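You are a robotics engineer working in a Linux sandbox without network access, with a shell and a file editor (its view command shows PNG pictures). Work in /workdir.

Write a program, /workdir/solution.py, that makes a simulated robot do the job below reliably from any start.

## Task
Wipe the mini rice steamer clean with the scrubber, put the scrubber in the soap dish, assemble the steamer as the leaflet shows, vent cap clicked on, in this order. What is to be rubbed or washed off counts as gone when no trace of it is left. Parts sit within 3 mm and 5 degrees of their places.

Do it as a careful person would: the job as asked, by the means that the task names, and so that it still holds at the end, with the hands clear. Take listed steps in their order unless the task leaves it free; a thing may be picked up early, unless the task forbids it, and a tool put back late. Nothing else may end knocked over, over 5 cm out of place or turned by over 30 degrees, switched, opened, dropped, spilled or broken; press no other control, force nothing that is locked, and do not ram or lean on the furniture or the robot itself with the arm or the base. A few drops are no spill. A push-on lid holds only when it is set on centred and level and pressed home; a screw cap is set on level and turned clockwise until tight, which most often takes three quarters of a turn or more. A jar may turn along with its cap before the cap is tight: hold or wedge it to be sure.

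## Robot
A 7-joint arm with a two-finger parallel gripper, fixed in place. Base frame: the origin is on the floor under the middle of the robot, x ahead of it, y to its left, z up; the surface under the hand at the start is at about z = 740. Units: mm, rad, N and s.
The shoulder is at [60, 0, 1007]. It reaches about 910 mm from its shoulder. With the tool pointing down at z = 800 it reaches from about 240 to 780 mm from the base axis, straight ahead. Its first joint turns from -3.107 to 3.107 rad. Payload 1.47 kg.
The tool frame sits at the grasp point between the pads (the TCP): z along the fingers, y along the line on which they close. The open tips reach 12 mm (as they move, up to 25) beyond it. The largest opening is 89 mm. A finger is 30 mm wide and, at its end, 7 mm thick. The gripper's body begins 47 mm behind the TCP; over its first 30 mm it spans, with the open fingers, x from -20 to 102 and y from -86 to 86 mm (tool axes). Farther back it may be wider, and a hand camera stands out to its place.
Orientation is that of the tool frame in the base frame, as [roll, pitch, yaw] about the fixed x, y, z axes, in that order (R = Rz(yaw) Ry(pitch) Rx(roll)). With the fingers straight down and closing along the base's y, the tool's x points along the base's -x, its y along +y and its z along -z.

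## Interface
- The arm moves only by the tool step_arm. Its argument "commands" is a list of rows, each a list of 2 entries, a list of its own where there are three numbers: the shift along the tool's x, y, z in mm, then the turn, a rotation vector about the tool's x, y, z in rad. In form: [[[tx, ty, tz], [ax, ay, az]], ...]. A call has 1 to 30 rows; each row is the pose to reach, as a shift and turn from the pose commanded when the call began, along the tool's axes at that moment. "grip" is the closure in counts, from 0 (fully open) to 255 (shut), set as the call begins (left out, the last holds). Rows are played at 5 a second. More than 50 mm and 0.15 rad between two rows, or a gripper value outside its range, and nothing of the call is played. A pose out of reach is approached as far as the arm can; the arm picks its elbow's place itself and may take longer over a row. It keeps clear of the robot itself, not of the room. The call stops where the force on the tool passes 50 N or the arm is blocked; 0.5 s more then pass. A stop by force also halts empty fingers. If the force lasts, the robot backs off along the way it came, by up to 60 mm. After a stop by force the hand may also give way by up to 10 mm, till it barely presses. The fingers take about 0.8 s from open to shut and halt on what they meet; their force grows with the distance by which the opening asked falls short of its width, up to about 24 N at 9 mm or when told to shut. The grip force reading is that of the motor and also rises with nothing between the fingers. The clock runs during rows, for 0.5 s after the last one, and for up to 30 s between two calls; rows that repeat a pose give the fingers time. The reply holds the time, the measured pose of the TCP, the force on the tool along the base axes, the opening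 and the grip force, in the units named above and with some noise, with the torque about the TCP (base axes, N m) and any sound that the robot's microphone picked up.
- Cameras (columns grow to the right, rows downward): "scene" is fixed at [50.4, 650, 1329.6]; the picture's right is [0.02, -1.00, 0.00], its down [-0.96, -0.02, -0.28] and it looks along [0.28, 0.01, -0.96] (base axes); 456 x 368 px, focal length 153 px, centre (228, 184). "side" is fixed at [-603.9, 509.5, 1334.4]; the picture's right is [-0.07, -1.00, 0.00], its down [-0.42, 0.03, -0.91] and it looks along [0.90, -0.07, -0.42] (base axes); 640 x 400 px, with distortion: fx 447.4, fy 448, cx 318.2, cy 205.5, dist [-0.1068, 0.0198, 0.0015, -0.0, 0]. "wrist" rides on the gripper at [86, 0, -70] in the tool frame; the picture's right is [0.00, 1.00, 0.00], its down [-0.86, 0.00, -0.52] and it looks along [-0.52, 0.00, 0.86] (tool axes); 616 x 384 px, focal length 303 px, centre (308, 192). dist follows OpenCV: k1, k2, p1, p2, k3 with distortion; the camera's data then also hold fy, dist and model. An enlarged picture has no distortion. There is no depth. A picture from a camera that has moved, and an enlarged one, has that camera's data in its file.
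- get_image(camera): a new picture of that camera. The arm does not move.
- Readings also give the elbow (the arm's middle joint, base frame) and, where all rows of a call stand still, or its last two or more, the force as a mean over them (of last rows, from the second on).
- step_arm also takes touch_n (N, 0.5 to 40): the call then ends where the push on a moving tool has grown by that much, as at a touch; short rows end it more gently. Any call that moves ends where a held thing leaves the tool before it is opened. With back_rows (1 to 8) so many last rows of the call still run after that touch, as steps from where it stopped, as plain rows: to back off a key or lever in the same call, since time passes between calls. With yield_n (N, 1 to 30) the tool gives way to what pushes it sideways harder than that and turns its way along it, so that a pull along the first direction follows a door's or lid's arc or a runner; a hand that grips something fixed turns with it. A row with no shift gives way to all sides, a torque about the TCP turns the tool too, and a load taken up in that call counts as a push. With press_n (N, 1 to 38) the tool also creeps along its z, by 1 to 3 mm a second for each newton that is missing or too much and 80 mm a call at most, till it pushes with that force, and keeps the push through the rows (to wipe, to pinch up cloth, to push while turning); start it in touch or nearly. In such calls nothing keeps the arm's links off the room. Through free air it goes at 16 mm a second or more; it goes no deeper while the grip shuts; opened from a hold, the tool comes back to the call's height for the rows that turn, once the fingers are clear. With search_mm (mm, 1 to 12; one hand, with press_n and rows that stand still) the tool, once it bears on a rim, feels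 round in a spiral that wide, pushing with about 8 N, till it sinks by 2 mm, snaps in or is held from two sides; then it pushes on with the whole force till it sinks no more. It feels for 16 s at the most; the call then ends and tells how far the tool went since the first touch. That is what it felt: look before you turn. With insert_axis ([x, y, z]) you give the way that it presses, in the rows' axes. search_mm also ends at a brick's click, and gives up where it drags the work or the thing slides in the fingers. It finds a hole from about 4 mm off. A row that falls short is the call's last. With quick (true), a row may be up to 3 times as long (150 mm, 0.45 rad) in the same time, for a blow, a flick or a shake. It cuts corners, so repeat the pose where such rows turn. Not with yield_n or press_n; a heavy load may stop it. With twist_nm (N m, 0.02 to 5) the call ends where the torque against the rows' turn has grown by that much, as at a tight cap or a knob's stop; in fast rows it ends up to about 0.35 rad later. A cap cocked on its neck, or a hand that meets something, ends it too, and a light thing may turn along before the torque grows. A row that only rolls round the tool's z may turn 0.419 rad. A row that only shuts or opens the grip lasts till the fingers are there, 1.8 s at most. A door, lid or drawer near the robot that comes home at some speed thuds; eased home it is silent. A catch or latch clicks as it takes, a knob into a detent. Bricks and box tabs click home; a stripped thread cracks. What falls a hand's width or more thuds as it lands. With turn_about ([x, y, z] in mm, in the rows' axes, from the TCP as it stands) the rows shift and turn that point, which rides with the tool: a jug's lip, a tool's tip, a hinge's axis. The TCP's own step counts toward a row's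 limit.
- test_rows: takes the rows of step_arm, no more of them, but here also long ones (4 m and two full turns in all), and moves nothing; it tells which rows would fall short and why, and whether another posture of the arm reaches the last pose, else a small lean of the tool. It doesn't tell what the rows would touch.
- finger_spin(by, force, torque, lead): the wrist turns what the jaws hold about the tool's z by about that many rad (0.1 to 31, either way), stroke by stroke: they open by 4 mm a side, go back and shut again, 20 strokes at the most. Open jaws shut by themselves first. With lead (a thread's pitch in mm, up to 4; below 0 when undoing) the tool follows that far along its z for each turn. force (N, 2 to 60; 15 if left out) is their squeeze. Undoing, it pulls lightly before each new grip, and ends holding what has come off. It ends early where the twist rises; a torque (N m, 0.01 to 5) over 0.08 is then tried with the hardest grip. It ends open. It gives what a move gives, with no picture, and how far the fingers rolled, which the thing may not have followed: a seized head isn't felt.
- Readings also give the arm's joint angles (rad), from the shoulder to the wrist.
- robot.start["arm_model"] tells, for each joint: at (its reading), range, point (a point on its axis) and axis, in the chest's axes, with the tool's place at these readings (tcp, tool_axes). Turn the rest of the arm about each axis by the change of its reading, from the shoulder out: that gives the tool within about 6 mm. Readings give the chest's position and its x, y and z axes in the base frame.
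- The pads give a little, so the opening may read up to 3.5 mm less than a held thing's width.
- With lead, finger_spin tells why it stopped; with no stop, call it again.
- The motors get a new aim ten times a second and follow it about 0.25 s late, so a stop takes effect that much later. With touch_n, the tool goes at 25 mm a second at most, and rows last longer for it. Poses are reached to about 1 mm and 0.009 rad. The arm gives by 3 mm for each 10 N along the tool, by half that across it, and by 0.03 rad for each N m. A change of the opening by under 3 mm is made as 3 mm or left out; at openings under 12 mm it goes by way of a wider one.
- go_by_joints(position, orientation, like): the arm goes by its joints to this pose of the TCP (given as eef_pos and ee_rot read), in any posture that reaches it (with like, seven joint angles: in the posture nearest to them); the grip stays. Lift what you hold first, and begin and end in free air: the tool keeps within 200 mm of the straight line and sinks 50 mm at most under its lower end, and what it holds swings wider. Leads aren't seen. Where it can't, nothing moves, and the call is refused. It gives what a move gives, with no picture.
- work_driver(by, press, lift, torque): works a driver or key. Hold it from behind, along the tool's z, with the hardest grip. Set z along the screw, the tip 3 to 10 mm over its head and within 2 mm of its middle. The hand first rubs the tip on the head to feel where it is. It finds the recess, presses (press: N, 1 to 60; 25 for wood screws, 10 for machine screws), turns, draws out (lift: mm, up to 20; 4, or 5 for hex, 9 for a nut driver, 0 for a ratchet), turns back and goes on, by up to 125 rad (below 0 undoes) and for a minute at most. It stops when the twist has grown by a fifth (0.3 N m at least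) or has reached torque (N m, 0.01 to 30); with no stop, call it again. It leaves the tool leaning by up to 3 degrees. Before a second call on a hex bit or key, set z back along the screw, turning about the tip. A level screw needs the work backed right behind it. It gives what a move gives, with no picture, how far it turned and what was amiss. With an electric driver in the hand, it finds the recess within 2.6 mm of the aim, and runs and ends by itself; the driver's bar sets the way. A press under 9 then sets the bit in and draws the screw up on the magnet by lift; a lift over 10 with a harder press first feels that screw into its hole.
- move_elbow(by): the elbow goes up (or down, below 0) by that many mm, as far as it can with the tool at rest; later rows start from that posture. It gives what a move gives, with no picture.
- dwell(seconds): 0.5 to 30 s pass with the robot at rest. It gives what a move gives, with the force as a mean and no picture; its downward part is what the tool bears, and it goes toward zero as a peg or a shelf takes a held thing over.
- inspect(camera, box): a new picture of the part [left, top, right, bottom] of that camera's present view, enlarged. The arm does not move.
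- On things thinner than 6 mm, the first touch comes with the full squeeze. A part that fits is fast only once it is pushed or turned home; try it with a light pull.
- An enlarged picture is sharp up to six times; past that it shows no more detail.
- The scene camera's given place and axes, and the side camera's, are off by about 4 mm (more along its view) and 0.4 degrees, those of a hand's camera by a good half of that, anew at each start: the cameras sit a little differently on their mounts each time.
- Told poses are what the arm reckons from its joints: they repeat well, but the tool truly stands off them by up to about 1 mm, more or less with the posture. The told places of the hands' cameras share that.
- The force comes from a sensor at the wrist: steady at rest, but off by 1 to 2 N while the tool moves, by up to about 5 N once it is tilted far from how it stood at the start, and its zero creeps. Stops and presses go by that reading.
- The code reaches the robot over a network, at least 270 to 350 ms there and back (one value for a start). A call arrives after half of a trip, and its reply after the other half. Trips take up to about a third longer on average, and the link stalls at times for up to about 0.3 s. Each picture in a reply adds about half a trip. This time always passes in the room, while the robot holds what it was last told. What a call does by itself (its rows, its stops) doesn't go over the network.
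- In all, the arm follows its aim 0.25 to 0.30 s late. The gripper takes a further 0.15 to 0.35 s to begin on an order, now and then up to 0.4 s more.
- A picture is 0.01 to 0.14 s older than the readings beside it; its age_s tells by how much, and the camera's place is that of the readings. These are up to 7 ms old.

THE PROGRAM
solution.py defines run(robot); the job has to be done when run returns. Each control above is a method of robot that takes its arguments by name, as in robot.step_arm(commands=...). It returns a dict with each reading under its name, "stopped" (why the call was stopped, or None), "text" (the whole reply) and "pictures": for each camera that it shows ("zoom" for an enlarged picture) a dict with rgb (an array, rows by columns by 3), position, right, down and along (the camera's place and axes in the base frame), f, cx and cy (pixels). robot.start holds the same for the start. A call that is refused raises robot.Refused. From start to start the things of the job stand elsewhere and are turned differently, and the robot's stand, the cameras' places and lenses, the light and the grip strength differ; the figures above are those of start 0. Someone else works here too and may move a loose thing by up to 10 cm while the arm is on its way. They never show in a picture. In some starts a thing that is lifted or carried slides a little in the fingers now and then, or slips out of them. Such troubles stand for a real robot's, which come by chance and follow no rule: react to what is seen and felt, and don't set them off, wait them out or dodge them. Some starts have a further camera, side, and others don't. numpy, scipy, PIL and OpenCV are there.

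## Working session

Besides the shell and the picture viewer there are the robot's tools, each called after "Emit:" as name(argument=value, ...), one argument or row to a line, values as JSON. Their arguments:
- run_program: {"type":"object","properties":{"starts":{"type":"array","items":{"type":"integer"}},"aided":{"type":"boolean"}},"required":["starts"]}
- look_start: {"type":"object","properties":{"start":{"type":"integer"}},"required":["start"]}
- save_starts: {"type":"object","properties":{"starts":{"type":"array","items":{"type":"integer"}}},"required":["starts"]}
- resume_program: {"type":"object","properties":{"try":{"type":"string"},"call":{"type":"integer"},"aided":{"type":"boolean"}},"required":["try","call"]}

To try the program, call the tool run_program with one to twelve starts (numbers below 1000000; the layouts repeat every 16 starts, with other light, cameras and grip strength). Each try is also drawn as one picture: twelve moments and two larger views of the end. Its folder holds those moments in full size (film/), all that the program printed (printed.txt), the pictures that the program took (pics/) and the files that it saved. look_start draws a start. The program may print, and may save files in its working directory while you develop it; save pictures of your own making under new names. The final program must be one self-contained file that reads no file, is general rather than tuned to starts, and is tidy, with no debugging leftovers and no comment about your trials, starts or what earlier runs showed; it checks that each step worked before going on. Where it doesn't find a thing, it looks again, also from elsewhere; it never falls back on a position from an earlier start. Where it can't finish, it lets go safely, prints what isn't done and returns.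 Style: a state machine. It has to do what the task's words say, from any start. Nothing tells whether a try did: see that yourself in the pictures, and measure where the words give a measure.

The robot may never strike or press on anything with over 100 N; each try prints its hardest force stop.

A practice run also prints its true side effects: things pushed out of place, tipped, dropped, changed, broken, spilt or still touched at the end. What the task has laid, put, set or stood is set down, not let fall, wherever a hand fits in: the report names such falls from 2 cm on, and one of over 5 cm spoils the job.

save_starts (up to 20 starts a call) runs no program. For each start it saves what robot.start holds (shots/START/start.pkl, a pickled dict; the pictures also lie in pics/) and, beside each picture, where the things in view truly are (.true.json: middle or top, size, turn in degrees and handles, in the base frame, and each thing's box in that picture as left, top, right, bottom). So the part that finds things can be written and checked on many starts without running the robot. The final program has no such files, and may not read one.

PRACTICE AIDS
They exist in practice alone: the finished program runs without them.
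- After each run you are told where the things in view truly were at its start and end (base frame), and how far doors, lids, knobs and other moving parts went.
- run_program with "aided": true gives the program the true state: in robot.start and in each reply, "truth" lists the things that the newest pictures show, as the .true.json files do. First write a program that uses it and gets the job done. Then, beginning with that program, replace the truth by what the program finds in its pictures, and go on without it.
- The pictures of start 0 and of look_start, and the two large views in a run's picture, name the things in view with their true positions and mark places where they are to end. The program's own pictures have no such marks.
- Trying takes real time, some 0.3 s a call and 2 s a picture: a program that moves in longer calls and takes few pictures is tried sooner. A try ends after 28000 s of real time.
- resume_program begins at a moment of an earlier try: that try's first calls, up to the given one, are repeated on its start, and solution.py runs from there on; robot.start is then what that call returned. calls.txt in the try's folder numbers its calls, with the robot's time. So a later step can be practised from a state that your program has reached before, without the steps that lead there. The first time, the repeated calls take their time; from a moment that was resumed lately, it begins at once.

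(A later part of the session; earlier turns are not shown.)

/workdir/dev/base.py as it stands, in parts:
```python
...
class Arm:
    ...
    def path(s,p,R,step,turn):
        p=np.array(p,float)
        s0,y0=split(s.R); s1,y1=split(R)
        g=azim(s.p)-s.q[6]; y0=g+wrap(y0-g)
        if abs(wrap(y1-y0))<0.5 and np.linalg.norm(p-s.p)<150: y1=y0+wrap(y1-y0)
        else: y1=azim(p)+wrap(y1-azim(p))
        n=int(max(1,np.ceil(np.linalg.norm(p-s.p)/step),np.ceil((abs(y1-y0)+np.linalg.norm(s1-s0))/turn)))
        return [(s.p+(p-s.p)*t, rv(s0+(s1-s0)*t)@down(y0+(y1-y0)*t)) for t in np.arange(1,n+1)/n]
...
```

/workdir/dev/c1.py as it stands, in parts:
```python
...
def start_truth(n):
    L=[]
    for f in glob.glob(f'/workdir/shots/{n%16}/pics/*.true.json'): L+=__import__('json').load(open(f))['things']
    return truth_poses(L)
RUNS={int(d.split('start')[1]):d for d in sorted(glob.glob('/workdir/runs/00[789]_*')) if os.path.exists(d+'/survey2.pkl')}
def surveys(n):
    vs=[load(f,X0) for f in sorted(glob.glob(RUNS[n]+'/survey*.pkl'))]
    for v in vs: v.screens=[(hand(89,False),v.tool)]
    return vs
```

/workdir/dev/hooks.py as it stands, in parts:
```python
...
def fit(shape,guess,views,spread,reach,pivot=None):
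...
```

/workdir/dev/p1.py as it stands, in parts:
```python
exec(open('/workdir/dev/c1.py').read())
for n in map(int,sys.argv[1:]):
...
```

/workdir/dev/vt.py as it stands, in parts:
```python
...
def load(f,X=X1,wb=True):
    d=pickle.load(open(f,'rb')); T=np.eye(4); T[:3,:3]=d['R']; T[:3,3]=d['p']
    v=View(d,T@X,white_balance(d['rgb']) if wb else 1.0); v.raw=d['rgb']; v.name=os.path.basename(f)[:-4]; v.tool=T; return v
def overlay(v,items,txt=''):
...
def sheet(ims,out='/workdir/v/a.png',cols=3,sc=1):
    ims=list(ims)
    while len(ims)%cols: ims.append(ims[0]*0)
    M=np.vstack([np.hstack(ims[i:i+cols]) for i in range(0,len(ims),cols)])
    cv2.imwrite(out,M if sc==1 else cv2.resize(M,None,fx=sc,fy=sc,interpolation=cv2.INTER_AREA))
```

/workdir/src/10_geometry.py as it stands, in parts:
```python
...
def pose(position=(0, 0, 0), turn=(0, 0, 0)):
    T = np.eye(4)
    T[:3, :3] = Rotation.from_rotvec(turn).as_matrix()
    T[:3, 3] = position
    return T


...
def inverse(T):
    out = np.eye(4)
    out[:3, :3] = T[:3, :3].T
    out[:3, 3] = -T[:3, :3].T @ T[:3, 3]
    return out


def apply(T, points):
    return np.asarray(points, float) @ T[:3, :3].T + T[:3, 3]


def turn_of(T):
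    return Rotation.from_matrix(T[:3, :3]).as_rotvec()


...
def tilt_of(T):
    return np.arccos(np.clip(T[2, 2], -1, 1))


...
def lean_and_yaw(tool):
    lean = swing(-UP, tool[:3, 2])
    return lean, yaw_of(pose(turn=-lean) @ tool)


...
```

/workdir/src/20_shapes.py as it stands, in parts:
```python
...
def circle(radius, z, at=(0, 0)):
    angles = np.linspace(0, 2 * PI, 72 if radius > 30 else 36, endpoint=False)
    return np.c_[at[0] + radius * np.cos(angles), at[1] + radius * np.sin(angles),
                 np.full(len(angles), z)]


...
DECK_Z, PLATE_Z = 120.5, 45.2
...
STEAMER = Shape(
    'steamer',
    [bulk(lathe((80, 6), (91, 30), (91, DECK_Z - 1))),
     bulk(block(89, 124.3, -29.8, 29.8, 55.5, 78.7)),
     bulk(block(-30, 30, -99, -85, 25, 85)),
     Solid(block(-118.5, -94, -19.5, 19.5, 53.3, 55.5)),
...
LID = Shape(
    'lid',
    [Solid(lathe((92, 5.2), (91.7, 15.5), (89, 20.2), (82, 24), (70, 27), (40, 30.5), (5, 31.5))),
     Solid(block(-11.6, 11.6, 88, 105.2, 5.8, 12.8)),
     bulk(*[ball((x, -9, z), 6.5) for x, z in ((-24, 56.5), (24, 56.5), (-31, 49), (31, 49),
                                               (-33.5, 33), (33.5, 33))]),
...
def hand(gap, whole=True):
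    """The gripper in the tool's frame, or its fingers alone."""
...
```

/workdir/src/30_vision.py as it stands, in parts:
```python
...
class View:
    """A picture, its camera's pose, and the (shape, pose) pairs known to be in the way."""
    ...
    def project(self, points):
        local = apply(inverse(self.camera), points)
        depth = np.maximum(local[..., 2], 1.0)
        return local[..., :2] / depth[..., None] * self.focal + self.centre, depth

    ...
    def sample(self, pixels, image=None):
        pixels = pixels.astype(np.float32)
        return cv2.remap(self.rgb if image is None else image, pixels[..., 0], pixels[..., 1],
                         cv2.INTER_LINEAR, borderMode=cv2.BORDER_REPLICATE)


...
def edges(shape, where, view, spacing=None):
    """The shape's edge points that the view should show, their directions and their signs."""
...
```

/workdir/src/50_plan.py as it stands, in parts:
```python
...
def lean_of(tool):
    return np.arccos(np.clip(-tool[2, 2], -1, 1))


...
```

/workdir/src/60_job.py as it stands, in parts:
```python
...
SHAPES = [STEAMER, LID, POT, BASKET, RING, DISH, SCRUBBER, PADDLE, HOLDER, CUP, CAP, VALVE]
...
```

View /workdir/v/a.png

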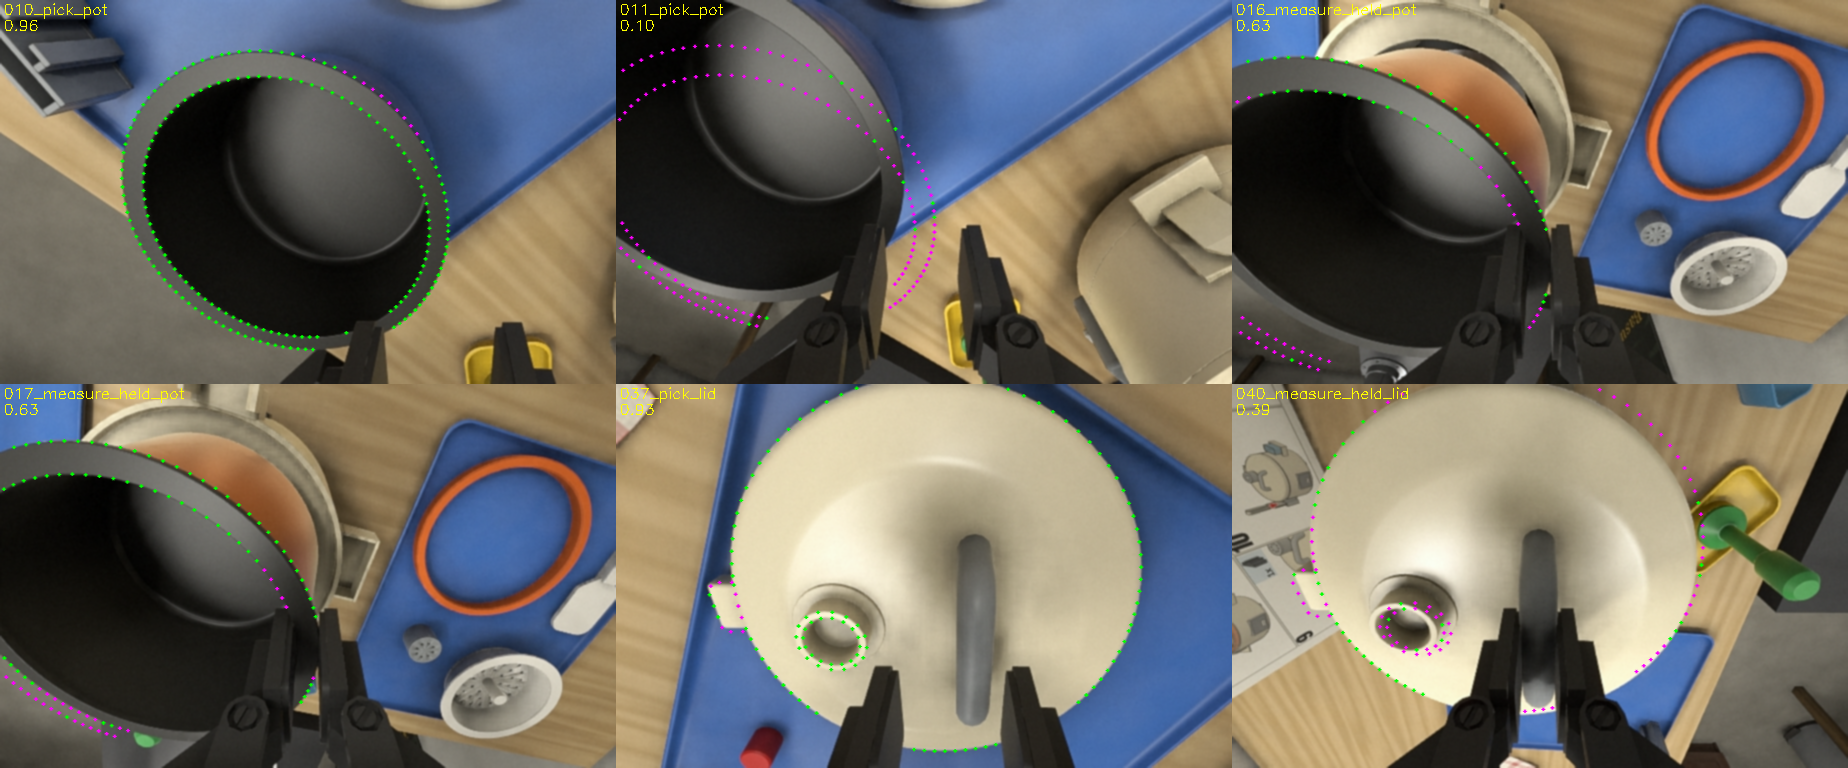

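```bash
cd /workdir && sed -n 267,296p runs/011_start1/log.txt | cut -c1-170; cat > dev/ov.py <<'EOF'
exec(open('/workdir/dev/vt.py').read())
BYNAME={s.name:s for s in SHAPES}
def loadov(f):
    d=pickle.load(open(f,'rb')); v=View.__new__(View); v.rgb=d['rgb'].astype(np.float32); v.raw=d['rgb']; v.camera=d['cam']; v.focal=d['f']; v.centre=d['c']
    v.screens=[(hand(round(d['gap']),False) if n=='hand' else BYNAME[n],w) for n,w in d['screens']]; v.name=os.path.basename(f)[:-4]
    d['shape']=BYNAME[d['shape']]; return v,d
def ovs(run,pat): return [loadov(f) for f in sorted(glob.glob(f'/workdir/runs/{run}*/ov/{pat}*.pkl'))]
EOF
cat > /tmp/t.py <<'EOF'
exec(open('/workdir/dev/ov.py').read())
ims=[]
for v,d in ovs('011','016')+ovs('011','017')+ovs('011','040'):
    print(v.name,'lean',np.degrees(lean_of(d['tool'])), np.degrees(lean_and_yaw(d['tool'])[0]))
    best=[]
    for a in np.arange(-.3,.31,.05):
        g=d['pivot']@pose(turn=(a,0,0))@inverse(d['pivot'])@d['guess']
        f=fit(d['shape'],g,[v],(4,1,4,.1,.1,.02),6,d['pivot'])
        rel=inverse(d['pivot'])@f.pose@inverse(d['guess'])@d['pivot']
        print('  %.2f'%a,'%.2f'%f.share,f.count,rel[:3,3],np.degrees(turn_of(rel)),np.degrees(tilt_of(f.pose)))
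        best.append((f.share,f.pose))
    ims.append(overlay(v,[(d['shape'],max(best,key=lambda b:b[0])[1])]))
sheet(ims)
EOF
rm -f v/a.png; OMP_NUM_THREADS=1 python /tmp/t.py
```

```text
== pick lid call 191
  192 321s step_arm {'commands': 4, 'grip': 160} [468.5, -12.0, 956.4] F [0.2, 0.5, -0.3] gap 33.1 gf 0.1   mean force: [0.19, 0.52, -0.25] | joints allow a turn about th
  193 325s step_arm {'commands': 14} [506.4, 386.9, 949.5] F [0.6, 0.0, -0.1] gap 33.1 gf 0.0   joints allow a turn about the tool's z of: [2.793, -3.84]
  194 326s step_arm {'commands': 2} [505.8, 388.3, 915.3] F [0.4, 0.8, 0.1] gap 33.1 gf 0.1   joints allow a turn about the tool's z of: [2.793, -3.84]
  195 328s dwell {'seconds': 0.5} [505.6, 388.1, 915.0] F [0.3, 0.4, 0.0] gap 33.1 gf 0.1   mean force: [0.25, 0.49, -0.12]
  196 inspect {'camera': 'wrist', 'box': [134, 0, 442, 255]}
FIT 036_pick_lid share 0.97 n 136 at [502.18 395.21 744.33] yaw 23.1 tilt 0.0 d [-0.34 -0.58 -1.12] [0.   0.   0.14]
  197 330s step_arm {'commands': 3} [505.4, 388.1, 844.2] F [0.2, 0.6, 0.1] gap 33.1 gf 0.0   joints allow a turn about the tool's z of: [3.316, -3.84]
  198 331s dwell {'seconds': 0.5} [504.9, 387.8, 843.7] F [0.2, 0.4, 0.0] gap 33.1 gf 0.1   mean force: [0.2, 0.32, -0.08]
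  199 inspect {'camera': 'wrist', 'box': [92, 0, 476, 306]}
FIT 037_pick_lid share 0.93 n 114 at [501.82 395.34 743.9 ] yaw 23.6 tilt 0.0 d [-0.36  0.12 -0.43] [0.   0.   0.57]
FIT 038_pick_lid share 0.95 n 249 at [502.14 395.29 744.1 ] yaw 23.6 tilt 0.0 d [ 0.32 -0.04  0.2 ] [ 0.  0. -0.]
  200 333s step_arm {'commands': 1} [505.6, 386.6, 843.6] F [-0.1, 0.3, -0.1] gap 33.1 gf 0.0   joints allow a turn about the tool's z of: [3.316, -3.84]
  201 334s dwell {'seconds': 0.5} [505.8, 387.1, 843.6] F [0.0, 0.4, 0.1] gap 33.1 gf 0.0   mean force: [0.06, 0.46, -0.05]
  202 335s step_arm {'commands': 1} [505.8, 387.1, 843.6] F [0.1, 0.5, -0.1] gap 33.1 gf 0.0   joints allow a turn about the tool's z of: [3.316, -3.84]
  203 336s dwell {'seconds': 0.5} [505.8, 387.1, 843.6] F [0.0, 0.4, 0.0] gap 33.1 gf 0.0   mean force: [0.07, 0.45, -0.05]
  204 338s step_arm {'commands': 1} [505.3, 386.5, 842.4] F [0.2, 0.5, 0.0] gap 33.1 gf 0.1   joints allow a turn about the tool's z of: [3.316, -3.84]
  205 339s dwell {'seconds': 0.5} [505.5, 386.4, 842.5] F [0.2, 0.5, -0.1] gap 33.1 gf 0.1   mean force: [0.17, 0.47, -0.05]
  206 341s step_arm {'commands': 8, 'touch_n': 5} [505.9, 387.1, 814.0] F [0.0, 0.5, 0.2] gap 33.1 gf 0.1   joints allow a turn about the tool's z of: [3.316, -3.84]
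  207 343s step_arm {'commands': 4, 'grip': 255} [505.9, 387.4, 814.4] F [0.0, 0.2, 0.0] gap 14.0 gf 27.8   mean force: [0.19, -0.51, 0.47] | joints allow a turn about th
  208 345s step_arm {'commands': 4} [505.3, 387.1, 843.9] F [-0.2, 0.2, -2.2] gap 14.0 gf 27.6   joints allow a turn about the tool's z of: [3.316, -3.84]
  209 348s step_arm {'commands': 8} [505.8, 388.1, 990.9] F [0.4, 0.5, -1.9] gap 14.0 gf 27.8   joints allow a turn about the tool's z of: [2.793, -3.665]
== place lid call 209
  210 353s step_arm {'commands': 23} [458.6, 67.9, 990.7] F [0.1, 0.4, -2.1] gap 14.0 gf 27.4   joints allow a turn about the tool's z of: [1.396, -4.887]
  211 354s step_arm {'commands': 1} [461.0, 67.8, 976.1] F [-0.1, 0.0, -2.0] gap 14.0 gf 27.8   joints allow a turn about the tool's z of: [1.396, -4.887]
  212 355s dwell {'seconds': 0.5} [461.0, 67.8, 976.2] F [0.0, 0.3, -2.0] gap 14.0 gf 28.2   mean force: [0.03, 0.21, -1.99]
  213 inspect {'camera': 'wrist', 'box': [97, 0, 448, 271]}
FIT 039_measure_base_steamer share 0.00 n 0 at [469.03  68.34 740.01] yaw -90.4 tilt 0.0 d [0. 0. 0.] [0. 0. 0.]
  214 get_image {'camera': 'wrist'}
FIT 040_measure_held_lid share 0.39 n 109 at [473.19  65.95 906.15] yaw -89.3 tilt 3.6 d [ 2.   -3.35 -0.23] [ 3.46  0.75 -0.78]
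016_measure_held_pot lean 0.7963933641830293 [ 0.46  0.65 -0.  ]
  -0.30 0.21 75 [ 1.75  0.08 -1.91] [-18.2   -0.99  -0.39] 17.998232901511773
  -0.25 0.24 75 [-0.14  1.05 -2.98] [-12.84  -1.79  -1.37] 12.735865844949371
  -0.20 0.35 72 [ 0.05  0.83 -2.93] [-11.68  -4.11  -1.4 ] 12.190485673503215
  -0.15 0.32 79 [-0.07  1.58  0.29] [-13.58  -3.12  -1.77] 13.717699847573643
  -0.10 0.63 83 [ 0.41 -0.42  2.33] [ 0.2  -4.86  0.29] 4.9951325055361995
  -0.05 0.63 81 [ 0.48 -0.41  2.31] [ 0.28 -4.84  0.38] 4.981129053605749
  -0.00 0.63 82 [ 0.54 -0.38  2.22] [ 0.36 -4.78  0.44] 4.930473283576854
  0.05 0.63 82 [ 0.6  -0.33  2.11] [ 0.43 -4.72  0.49] 4.881991961140527
  0.10 0.63 82 [ 0.65 -0.29  2.07] [ 0.47 -4.69  0.55] 4.857714117732232
  0.15 0.63 82 [ 0.69 -0.25  2.02] [ 0.52 -4.67  0.6 ] 4.846484121527101
  0.20 0.88 100 [-0.02  0.17  9.51] [-4.85  0.19 -0.12] 4.622993946529419
  0.25 0.30 111 [-0.81  0.92 -0.1 ] [15.51  3.37 -1.23] 16.08786251328303
  0.30 0.30 108 [-0.76  1.02 -0.41] [16.04  2.18 -1.25] 16.405163661806082
017_measure_held_pot lean 4.583721653544703 [ 1.26 -4.41  0.  ]
  -0.30 0.21 77 [ 0.88  0.21 -0.08] [-17.36  -1.11  -0.32] 17.323114226478666
  -0.25 0.25 73 [0.05 0.28 1.33] [-16.66  -5.98  -0.86] 17.616975340448988
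  -0.20 0.26 80 [ 0.01  0.69 -4.47] [-10.29  -0.69  -0.86] 10.31193193862004
  -0.15 0.77 94 [-0.22  0.52  5.55] [-3.78  3.6  -0.18] 5.363733339959648
  -0.10 0.76 93 [-0.27  0.44  5.39] [-3.72  3.66 -0.28] 5.370316941676374
  -0.05 0.77 93 [-0.29  0.43  5.45] [-3.76  3.65 -0.3 ] 5.391652188960717
  -0.00 0.61 92 [-0.39  0.29  5.16] [-3.52  3.37 -0.4 ] 5.029577993520976
  0.05 0.61 92 [-0.4   0.24  4.96] [-3.37  3.26 -0.41] 4.8429144055966775
  0.10 0.61 92 [-0.42  0.19  4.77] [-3.23  3.16 -0.43] 4.677842953575853
  0.15 0.62 91 [-0.43  0.13  4.57] [-3.08  3.06 -0.45] 4.504373468935336
  0.20 0.77 94 [-0.5   0.21  5.3 ] [-3.71  3.74 -0.59] 5.431935842254136
  0.25 0.25 106 [-0.93  0.27  2.08] [14.22  3.48 -1.  ] 14.607704597080536
  0.30 0.25 106 [-1.01  0.32  2.09] [14.29  3.44 -1.01] 14.660413247888245
040_measure_held_lid lean 0.11694419325164476 [-0.11  0.02  0.  ]
  -0.30 0.17 109 [ 0.97 -0.8  -0.24] [-14.47   0.23   0.06] 14.40297971912485
  -0.25 0.18 109 [ 2.02 -0.28 -0.58] [-13.86  -0.62  -0.17] 13.804215227573435
  -0.20 0.27 105 [ 3.67 -0.53 -2.02] [-13.31   0.15  -0.49] 13.24097381367039
  -0.15 0.22 105 [3.96 0.32 1.01] [-9.12 -1.23  0.06] 9.116975410787859
  -0.10 0.17 105 [ 1.51  0.15 -0.39] [-4.7  -0.07  0.37] 4.632927233413177
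  -0.05 0.25 105 [ 1.31  0.24 -1.44] [-1.67  0.7  -0.08] 1.796724622294059
  -0.00 0.49 107 [-0.01 -1.77 -0.19] [2.42 1.16 0.31] 2.79656629384791
  0.05 0.44 108 [-0.31 -1.43  0.89] [ 3.14  1.51 -0.57] 3.5993138490682868
  0.10 0.36 109 [ 0.67 -0.9  -0.24] [ 3.73 -0.07 -0.47] 3.8024208095722827
  0.15 0.45 110 [-2.06 -0.44 -3.57] [ 5.66 -0.17 -0.41] 5.7321328992005
  0.20 0.23 106 [-2.22 -0.87 -4.33] [8.86 1.96 0.97] 9.1624643216157
  0.25 0.23 105 [-1.23  0.45 -3.58] [12.28  2.14  0.74] 12.547555895432522
  0.30 0.22 99 [ 3.53  0.66 -2.25] [15.48 -0.08  0.27] 15.549009097312588
```

View /workdir/v/a.png

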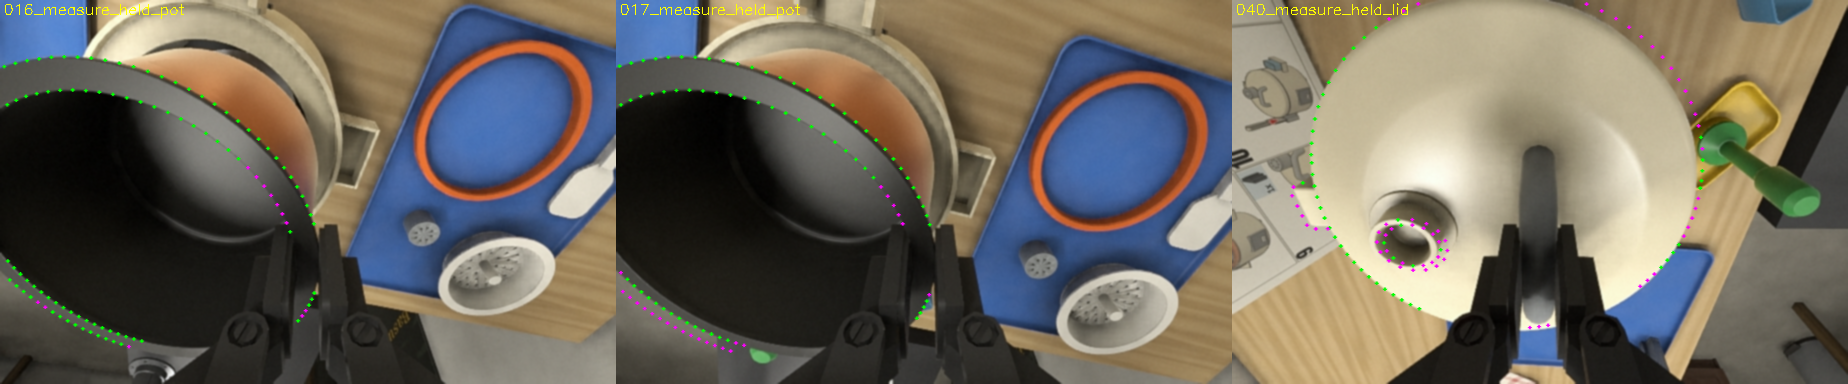

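```bash
cd /workdir && sed -n 178,210p runs/011_start1/log.txt | cut -c1-150; cat > /tmp/t.py <<'EOF'
exec(open('/workdir/dev/ov.py').read())
ims=[]
for v,d in ovs('011','040'):
    f=fit(d['shape'],d['guess'],[v],(4,5,4,.05,.1,.02),8,d['pivot'])
    rel=inverse(d['pivot'])@f.pose@inverse(d['guess'])@d['pivot']
    print('%.2f'%f.share,f.count,rel[:3,3],np.degrees(turn_of(rel)),np.degrees(tilt_of(f.pose)), (inverse(f.pose)@d['tool'])[:3,3])
    ims.append(overlay(v,[(d['shape'],f.pose)]))
for v,d in ovs('011','024')+ovs('011','032'):
    ims.append(overlay(v,[(d['shape'],d['pose'])]))
sheet(ims)
EOF
rm -f v/a.png; OMP_NUM_THREADS=1 python /tmp/t.py; ls runs/011_start1 runs/011_start1/pics | head -30
```

```text
FIT 020_pick_basket share 0.92 n 203 at [ 330.62 -293.92  744.22] yaw 0.0 tilt 0.0 d [-1.18  0.18 -1.66] [0. 0. 0.]
  128 229s step_arm {'commands': 3} [331.4, -294.8, 814.2] F [0.0, 0.5, -0.3] gap 35.5 gf 0.0   joints allow a turn about the tool's z of: [3.142, -2.
  129 230s dwell {'seconds': 0.5} [331.3, -294.6, 814.5] F [0.0, 0.5, -0.3] gap 35.5 gf 0.0   mean force: [-0.05, 0.53, -0.29]
  130 inspect {'camera': 'wrist', 'box': [112, 27, 500, 352]}
FIT 021_pick_basket share 0.94 n 173 at [ 330.63 -293.76  744.09] yaw 0.0 tilt 0.0 d [ 0.01  0.16 -0.14] [0. 0. 0.]
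FIT 022_pick_basket share 0.93 n 376 at [ 330.62 -293.83  744.12] yaw 0.0 tilt 0.0 d [-0.01 -0.07  0.04] [0. 0. 0.]
  131 232s step_arm {'commands': 1} [329.9, -294.2, 814.9] F [-0.1, 0.2, -0.3] gap 35.5 gf 0.0   joints allow a turn about the tool's z of: [3.142, -2
  132 233s dwell {'seconds': 0.5} [330.2, -294.0, 814.7] F [0.0, 0.3, -0.3] gap 35.5 gf 0.1   mean force: [0.02, 0.33, -0.31]
  133 234s step_arm {'commands': 1} [331.1, -293.6, 814.9] F [-0.2, 0.5, -0.4] gap 35.5 gf 0.0   joints allow a turn about the tool's z of: [3.142, -2
  134 236s dwell {'seconds': 0.5} [331.3, -293.5, 814.9] F [-0.1, 0.4, -0.3] gap 35.5 gf 0.2   mean force: [-0.08, 0.34, -0.34]
  135 237s step_arm {'commands': 1} [330.5, -294.6, 815.3] F [0.1, 0.4, -0.3] gap 35.5 gf 0.1   joints allow a turn about the tool's z of: [3.142, -2.
  136 238s dwell {'seconds': 0.5} [330.6, -294.5, 815.2] F [0.0, 0.4, -0.3] gap 35.5 gf 0.1   mean force: [0.03, 0.44, -0.21]
  137 241s step_arm {'commands': 8, 'touch_n': 5} [330.2, -293.5, 785.0] F [0.0, 0.3, -0.1] gap 35.5 gf 0.1   joints allow a turn about the tool's z o
  138 243s step_arm {'commands': 4, 'grip': 255} [330.2, -293.5, 785.2] F [0.0, 0.4, -0.1] gap 15.2 gf 27.7   mean force: [0.01, 0.38, -0.07] | joints
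  139 245s step_arm {'commands': 4} [330.4, -293.8, 815.0] F [0.0, 0.2, -1.0] gap 15.2 gf 28.4   joints allow a turn about the tool's z of: [3.142, -2
  140 247s step_arm {'commands': 8} [329.7, -293.0, 966.8] F [0.0, 0.4, -0.9] gap 15.2 gf 28.0   joints allow a turn about the tool's z of: [3.142, -3
== place basket call 140
  141 251s step_arm {'commands': 12} [468.2, 68.9, 966.8] F [-0.4, 0.5, -0.9] gap 14.8 gf 28.0   joints allow a turn about the tool's z of: [3.142, -2
  142 252s step_arm {'commands': 1} [469.8, 66.6, 938.1] F [0.2, 0.3, -0.7] gap 14.8 gf 27.6   joints allow a turn about the tool's z of: [3.142, -2.9
  143 253s dwell {'seconds': 0.5} [469.7, 67.0, 938.5] F [-0.1, 0.4, -0.7] gap 14.8 gf 28.0   mean force: [-0.13, 0.4, -0.71]
  144 inspect {'camera': 'wrist', 'box': [140, 19, 466, 308]}
FIT 023_measure_base_pot share 1.00 n 21 at [468.69  68.38 786.3 ] yaw -30.3 tilt 0.0 d [-0.96  0.16  0.04] [0. 0. 0.]
  145 get_image {'camera': 'wrist'}
FIT 024_measure_held_basket share 0.99 n 135 at [470.43  67.07 904.61] yaw 59.7 tilt 0.6 d [ 0.05  0.02 -7.18] [-0.11  0.15  0.07]
  146 256s step_arm {'commands': 3} [469.2, 68.3, 912.5] F [-0.2, 0.1, -0.6] gap 14.8 gf 28.0   joints allow a turn about the tool's z of: [3.142, -2.
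  147 257s dwell {'seconds': 0.5} [469.1, 68.2, 912.7] F [-0.2, 0.2, -0.7] gap 14.8 gf 28.3   mean force: [-0.22, 0.19, -0.59]
  148 get_image {'camera': 'wrist'}
FIT 025_measure_held_basket share 0.99 n 135 at [469.6   68.42 878.8 ] yaw 59.6 tilt 0.1 d [-0.01  0.   -0.  ] [ 0.02 -0.02  0.04]
  149 inspect {'camera': 'wrist', 'box': [115, 19, 498, 345]}
FIT 026_measure_base_pot share 1.00 n 20 at [468.72  68.5  786.33] yaw -30.3 tilt 0.0 d [-0.92  0.27  0.08] [0. 0. 0.]
  150 262s step_arm {'commands': 15, 'touch_n': 4} [469.5, 68.4, 874.9] F [-0.3, 0.3, 0.3] gap 14.8 gf 27.8 q [ 0.11 -0.05  0.05  2.38  0.    0.81 -0.
  151 264s step_arm {'commands': 4, 'grip': 175} [469.3, 68.3, 874.6] F [-0.2, 0.3, -0.1] gap 27.7 gf 0.0   mean force: [-0.29, 0.36, 0.03] | joints a
== check basket call 151
0.92 111 [-1.43 -7.62 -0.37] [-0.37  0.64 -0.04] 0.814175605262192 [  1.89 -16.44  69.87]
runs/011_start1:
calls.txt
film
film.png
log.txt
ov
pics
printed.txt
solution.py

runs/011_start1/pics:
000_scene.json
000_scene.png
000_side.json
000_side.png
000_wrist.json
000_wrist.png
005_wrist.json
005_wrist.png
009_wrist.json
009_wrist.png
014_wrist.json
014_wrist.png
019_wrist.json
019_wrist.png
024_wrist.json
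024_wrist.png
028_wrist.json
028_wrist.png
032_wrist.json
```

View /workdir/v/a.png

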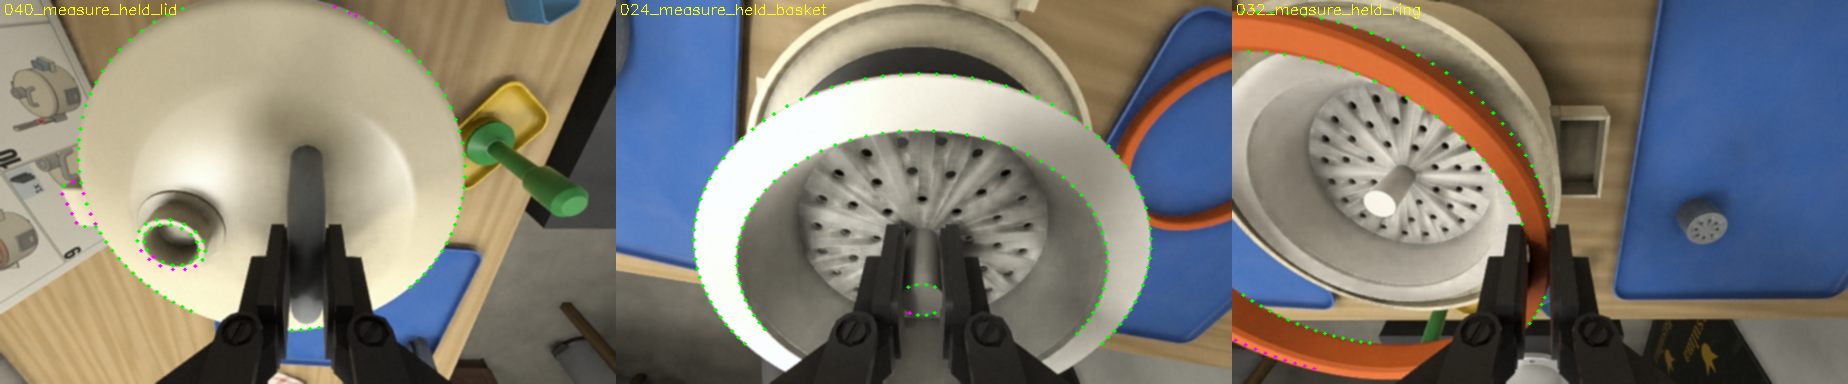

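```bash
cd /workdir && cat > /tmp/t.py <<'EOF'
exec(open('/workdir/dev/ov.py').read())
ims=[]
L=ovs('011','036')+ovs('011','037')+ovs('011','040')
for k,(v,d) in enumerate(L):
    P=d['pose'] if k<2 else fit(d['shape'],d['guess'],[v],(4,5,4,.05,.1,.02),8,d['pivot']).pose
    im=cv2.resize(v.raw[...,::-1].copy(),None,fx=1.5,fy=1.5,interpolation=cv2.INTER_CUBIC)
    def dots(pts,c):
        for u in v.project(apply(P,pts))[0]: cv2.circle(im,tuple(np.round(((u+.5)*1.5-.5)*16).astype(int).tolist()),14,c,-1,cv2.LINE_AA,4)
    dots(edges(LID,P,v,2.5)[0],(0,0,255))
    for x,z in ((-24, 56.5), (24, 56.5), (-31, 49), (31, 49),(-33.5, 33), (33.5, 33)):
        u,dep=v.project(apply(P,[(x,-16.4,z)])); cv2.circle(im,tuple(np.round(u[0]*1.5).astype(int).tolist()),int(6.5*1.5*v.focal/dep[0]),(0,255,0),1,cv2.LINE_AA)
    c=np.zeros((576,924,3),np.uint8); c[:im.shape[0],:im.shape[1]]=im; ims.append(c[:,:760])
sheet(ims)
EOF
rm -f v/a.png; OMP_NUM_THREADS=1 python /tmp/t.py
```

```text
(no output)
```

View /workdir/v/a.png

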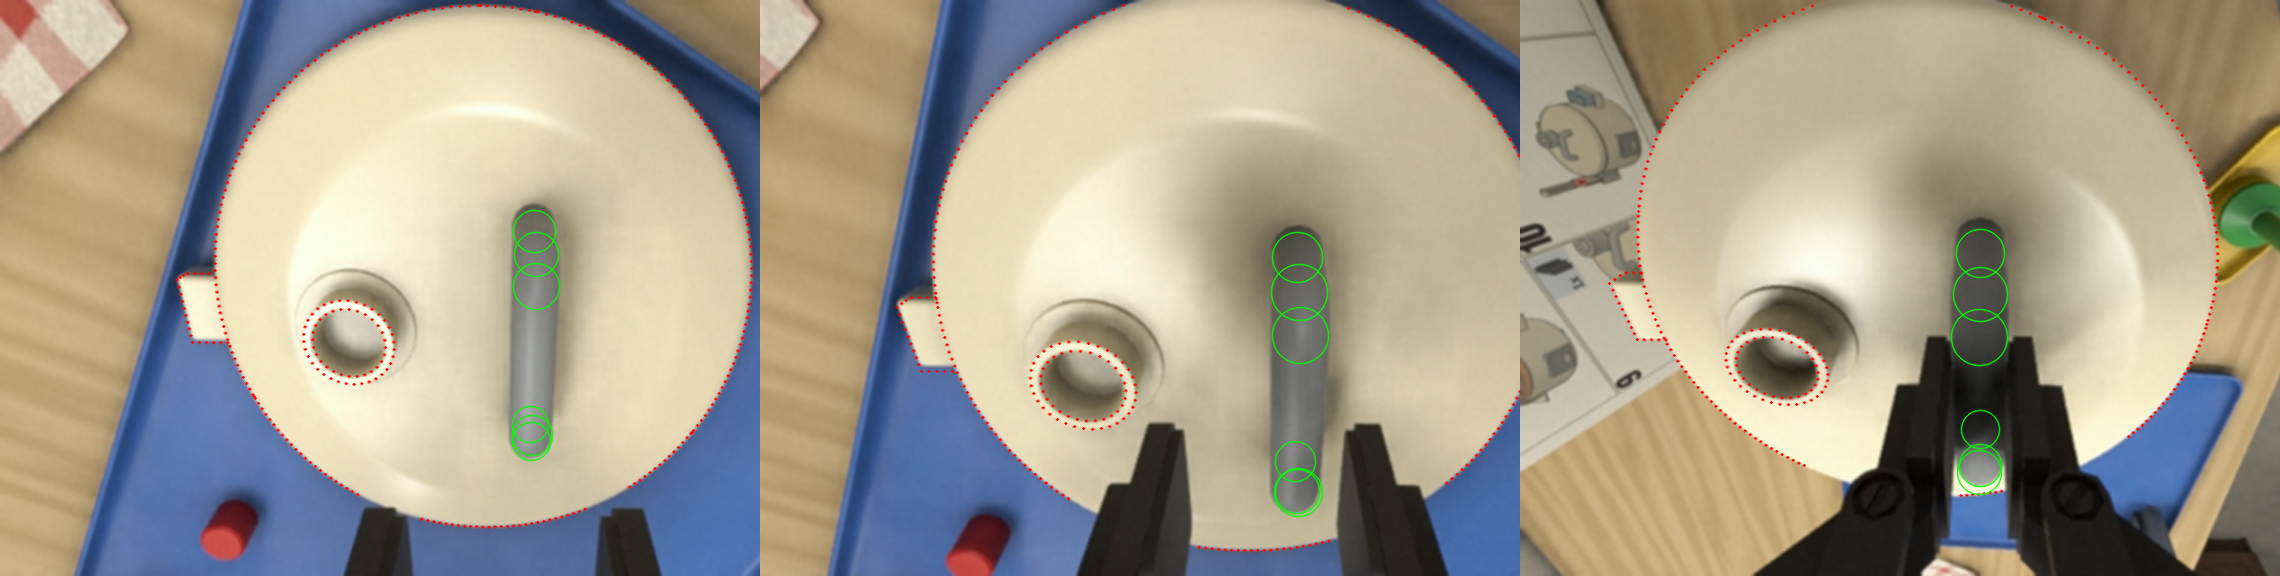

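```bash
cd /workdir && cat > /tmp/t.py <<'EOF'
exec(open('/workdir/dev/c1.py').read())
import json
ims=[]
for n in sorted(RUNS):
    S=start_truth(n)[STEAMER]
    v=min(surveys(n),key=lambda v:np.linalg.norm((v.camera-S)[:2,3]))
    g=np.arange(-75,75,.5); P=np.stack(np.meshgrid(g,-g,[PLATE_Z]),-1)[:,:,0]
    im=v.sample(v.project(apply(S,P))[0]); im=np.clip(im[...,::-1],0,255).astype(np.uint8).copy(); cv2.putText(im,str(n),(3,14),0,.5,(0,255,255),1); ims.append(im)
sheet(ims,cols=6)
print([ (t['name']) for t in json.load(open(glob.glob('/workdir/shots/1/pics/*scene.true.json')[0]))['things']])
EOF
rm -f v/a.png; OMP_NUM_THREADS=1 python /tmp/t.py
```

```text
['scrubber', 'mini rice steamer', 'wand dish', 'mini steamer pot', 'steam basket', 'sealing ring', 'mini steamer lid', 'steam valve', 'drip cup', 'paddle holder', 'mini rice paddle', 'vent cap']
```

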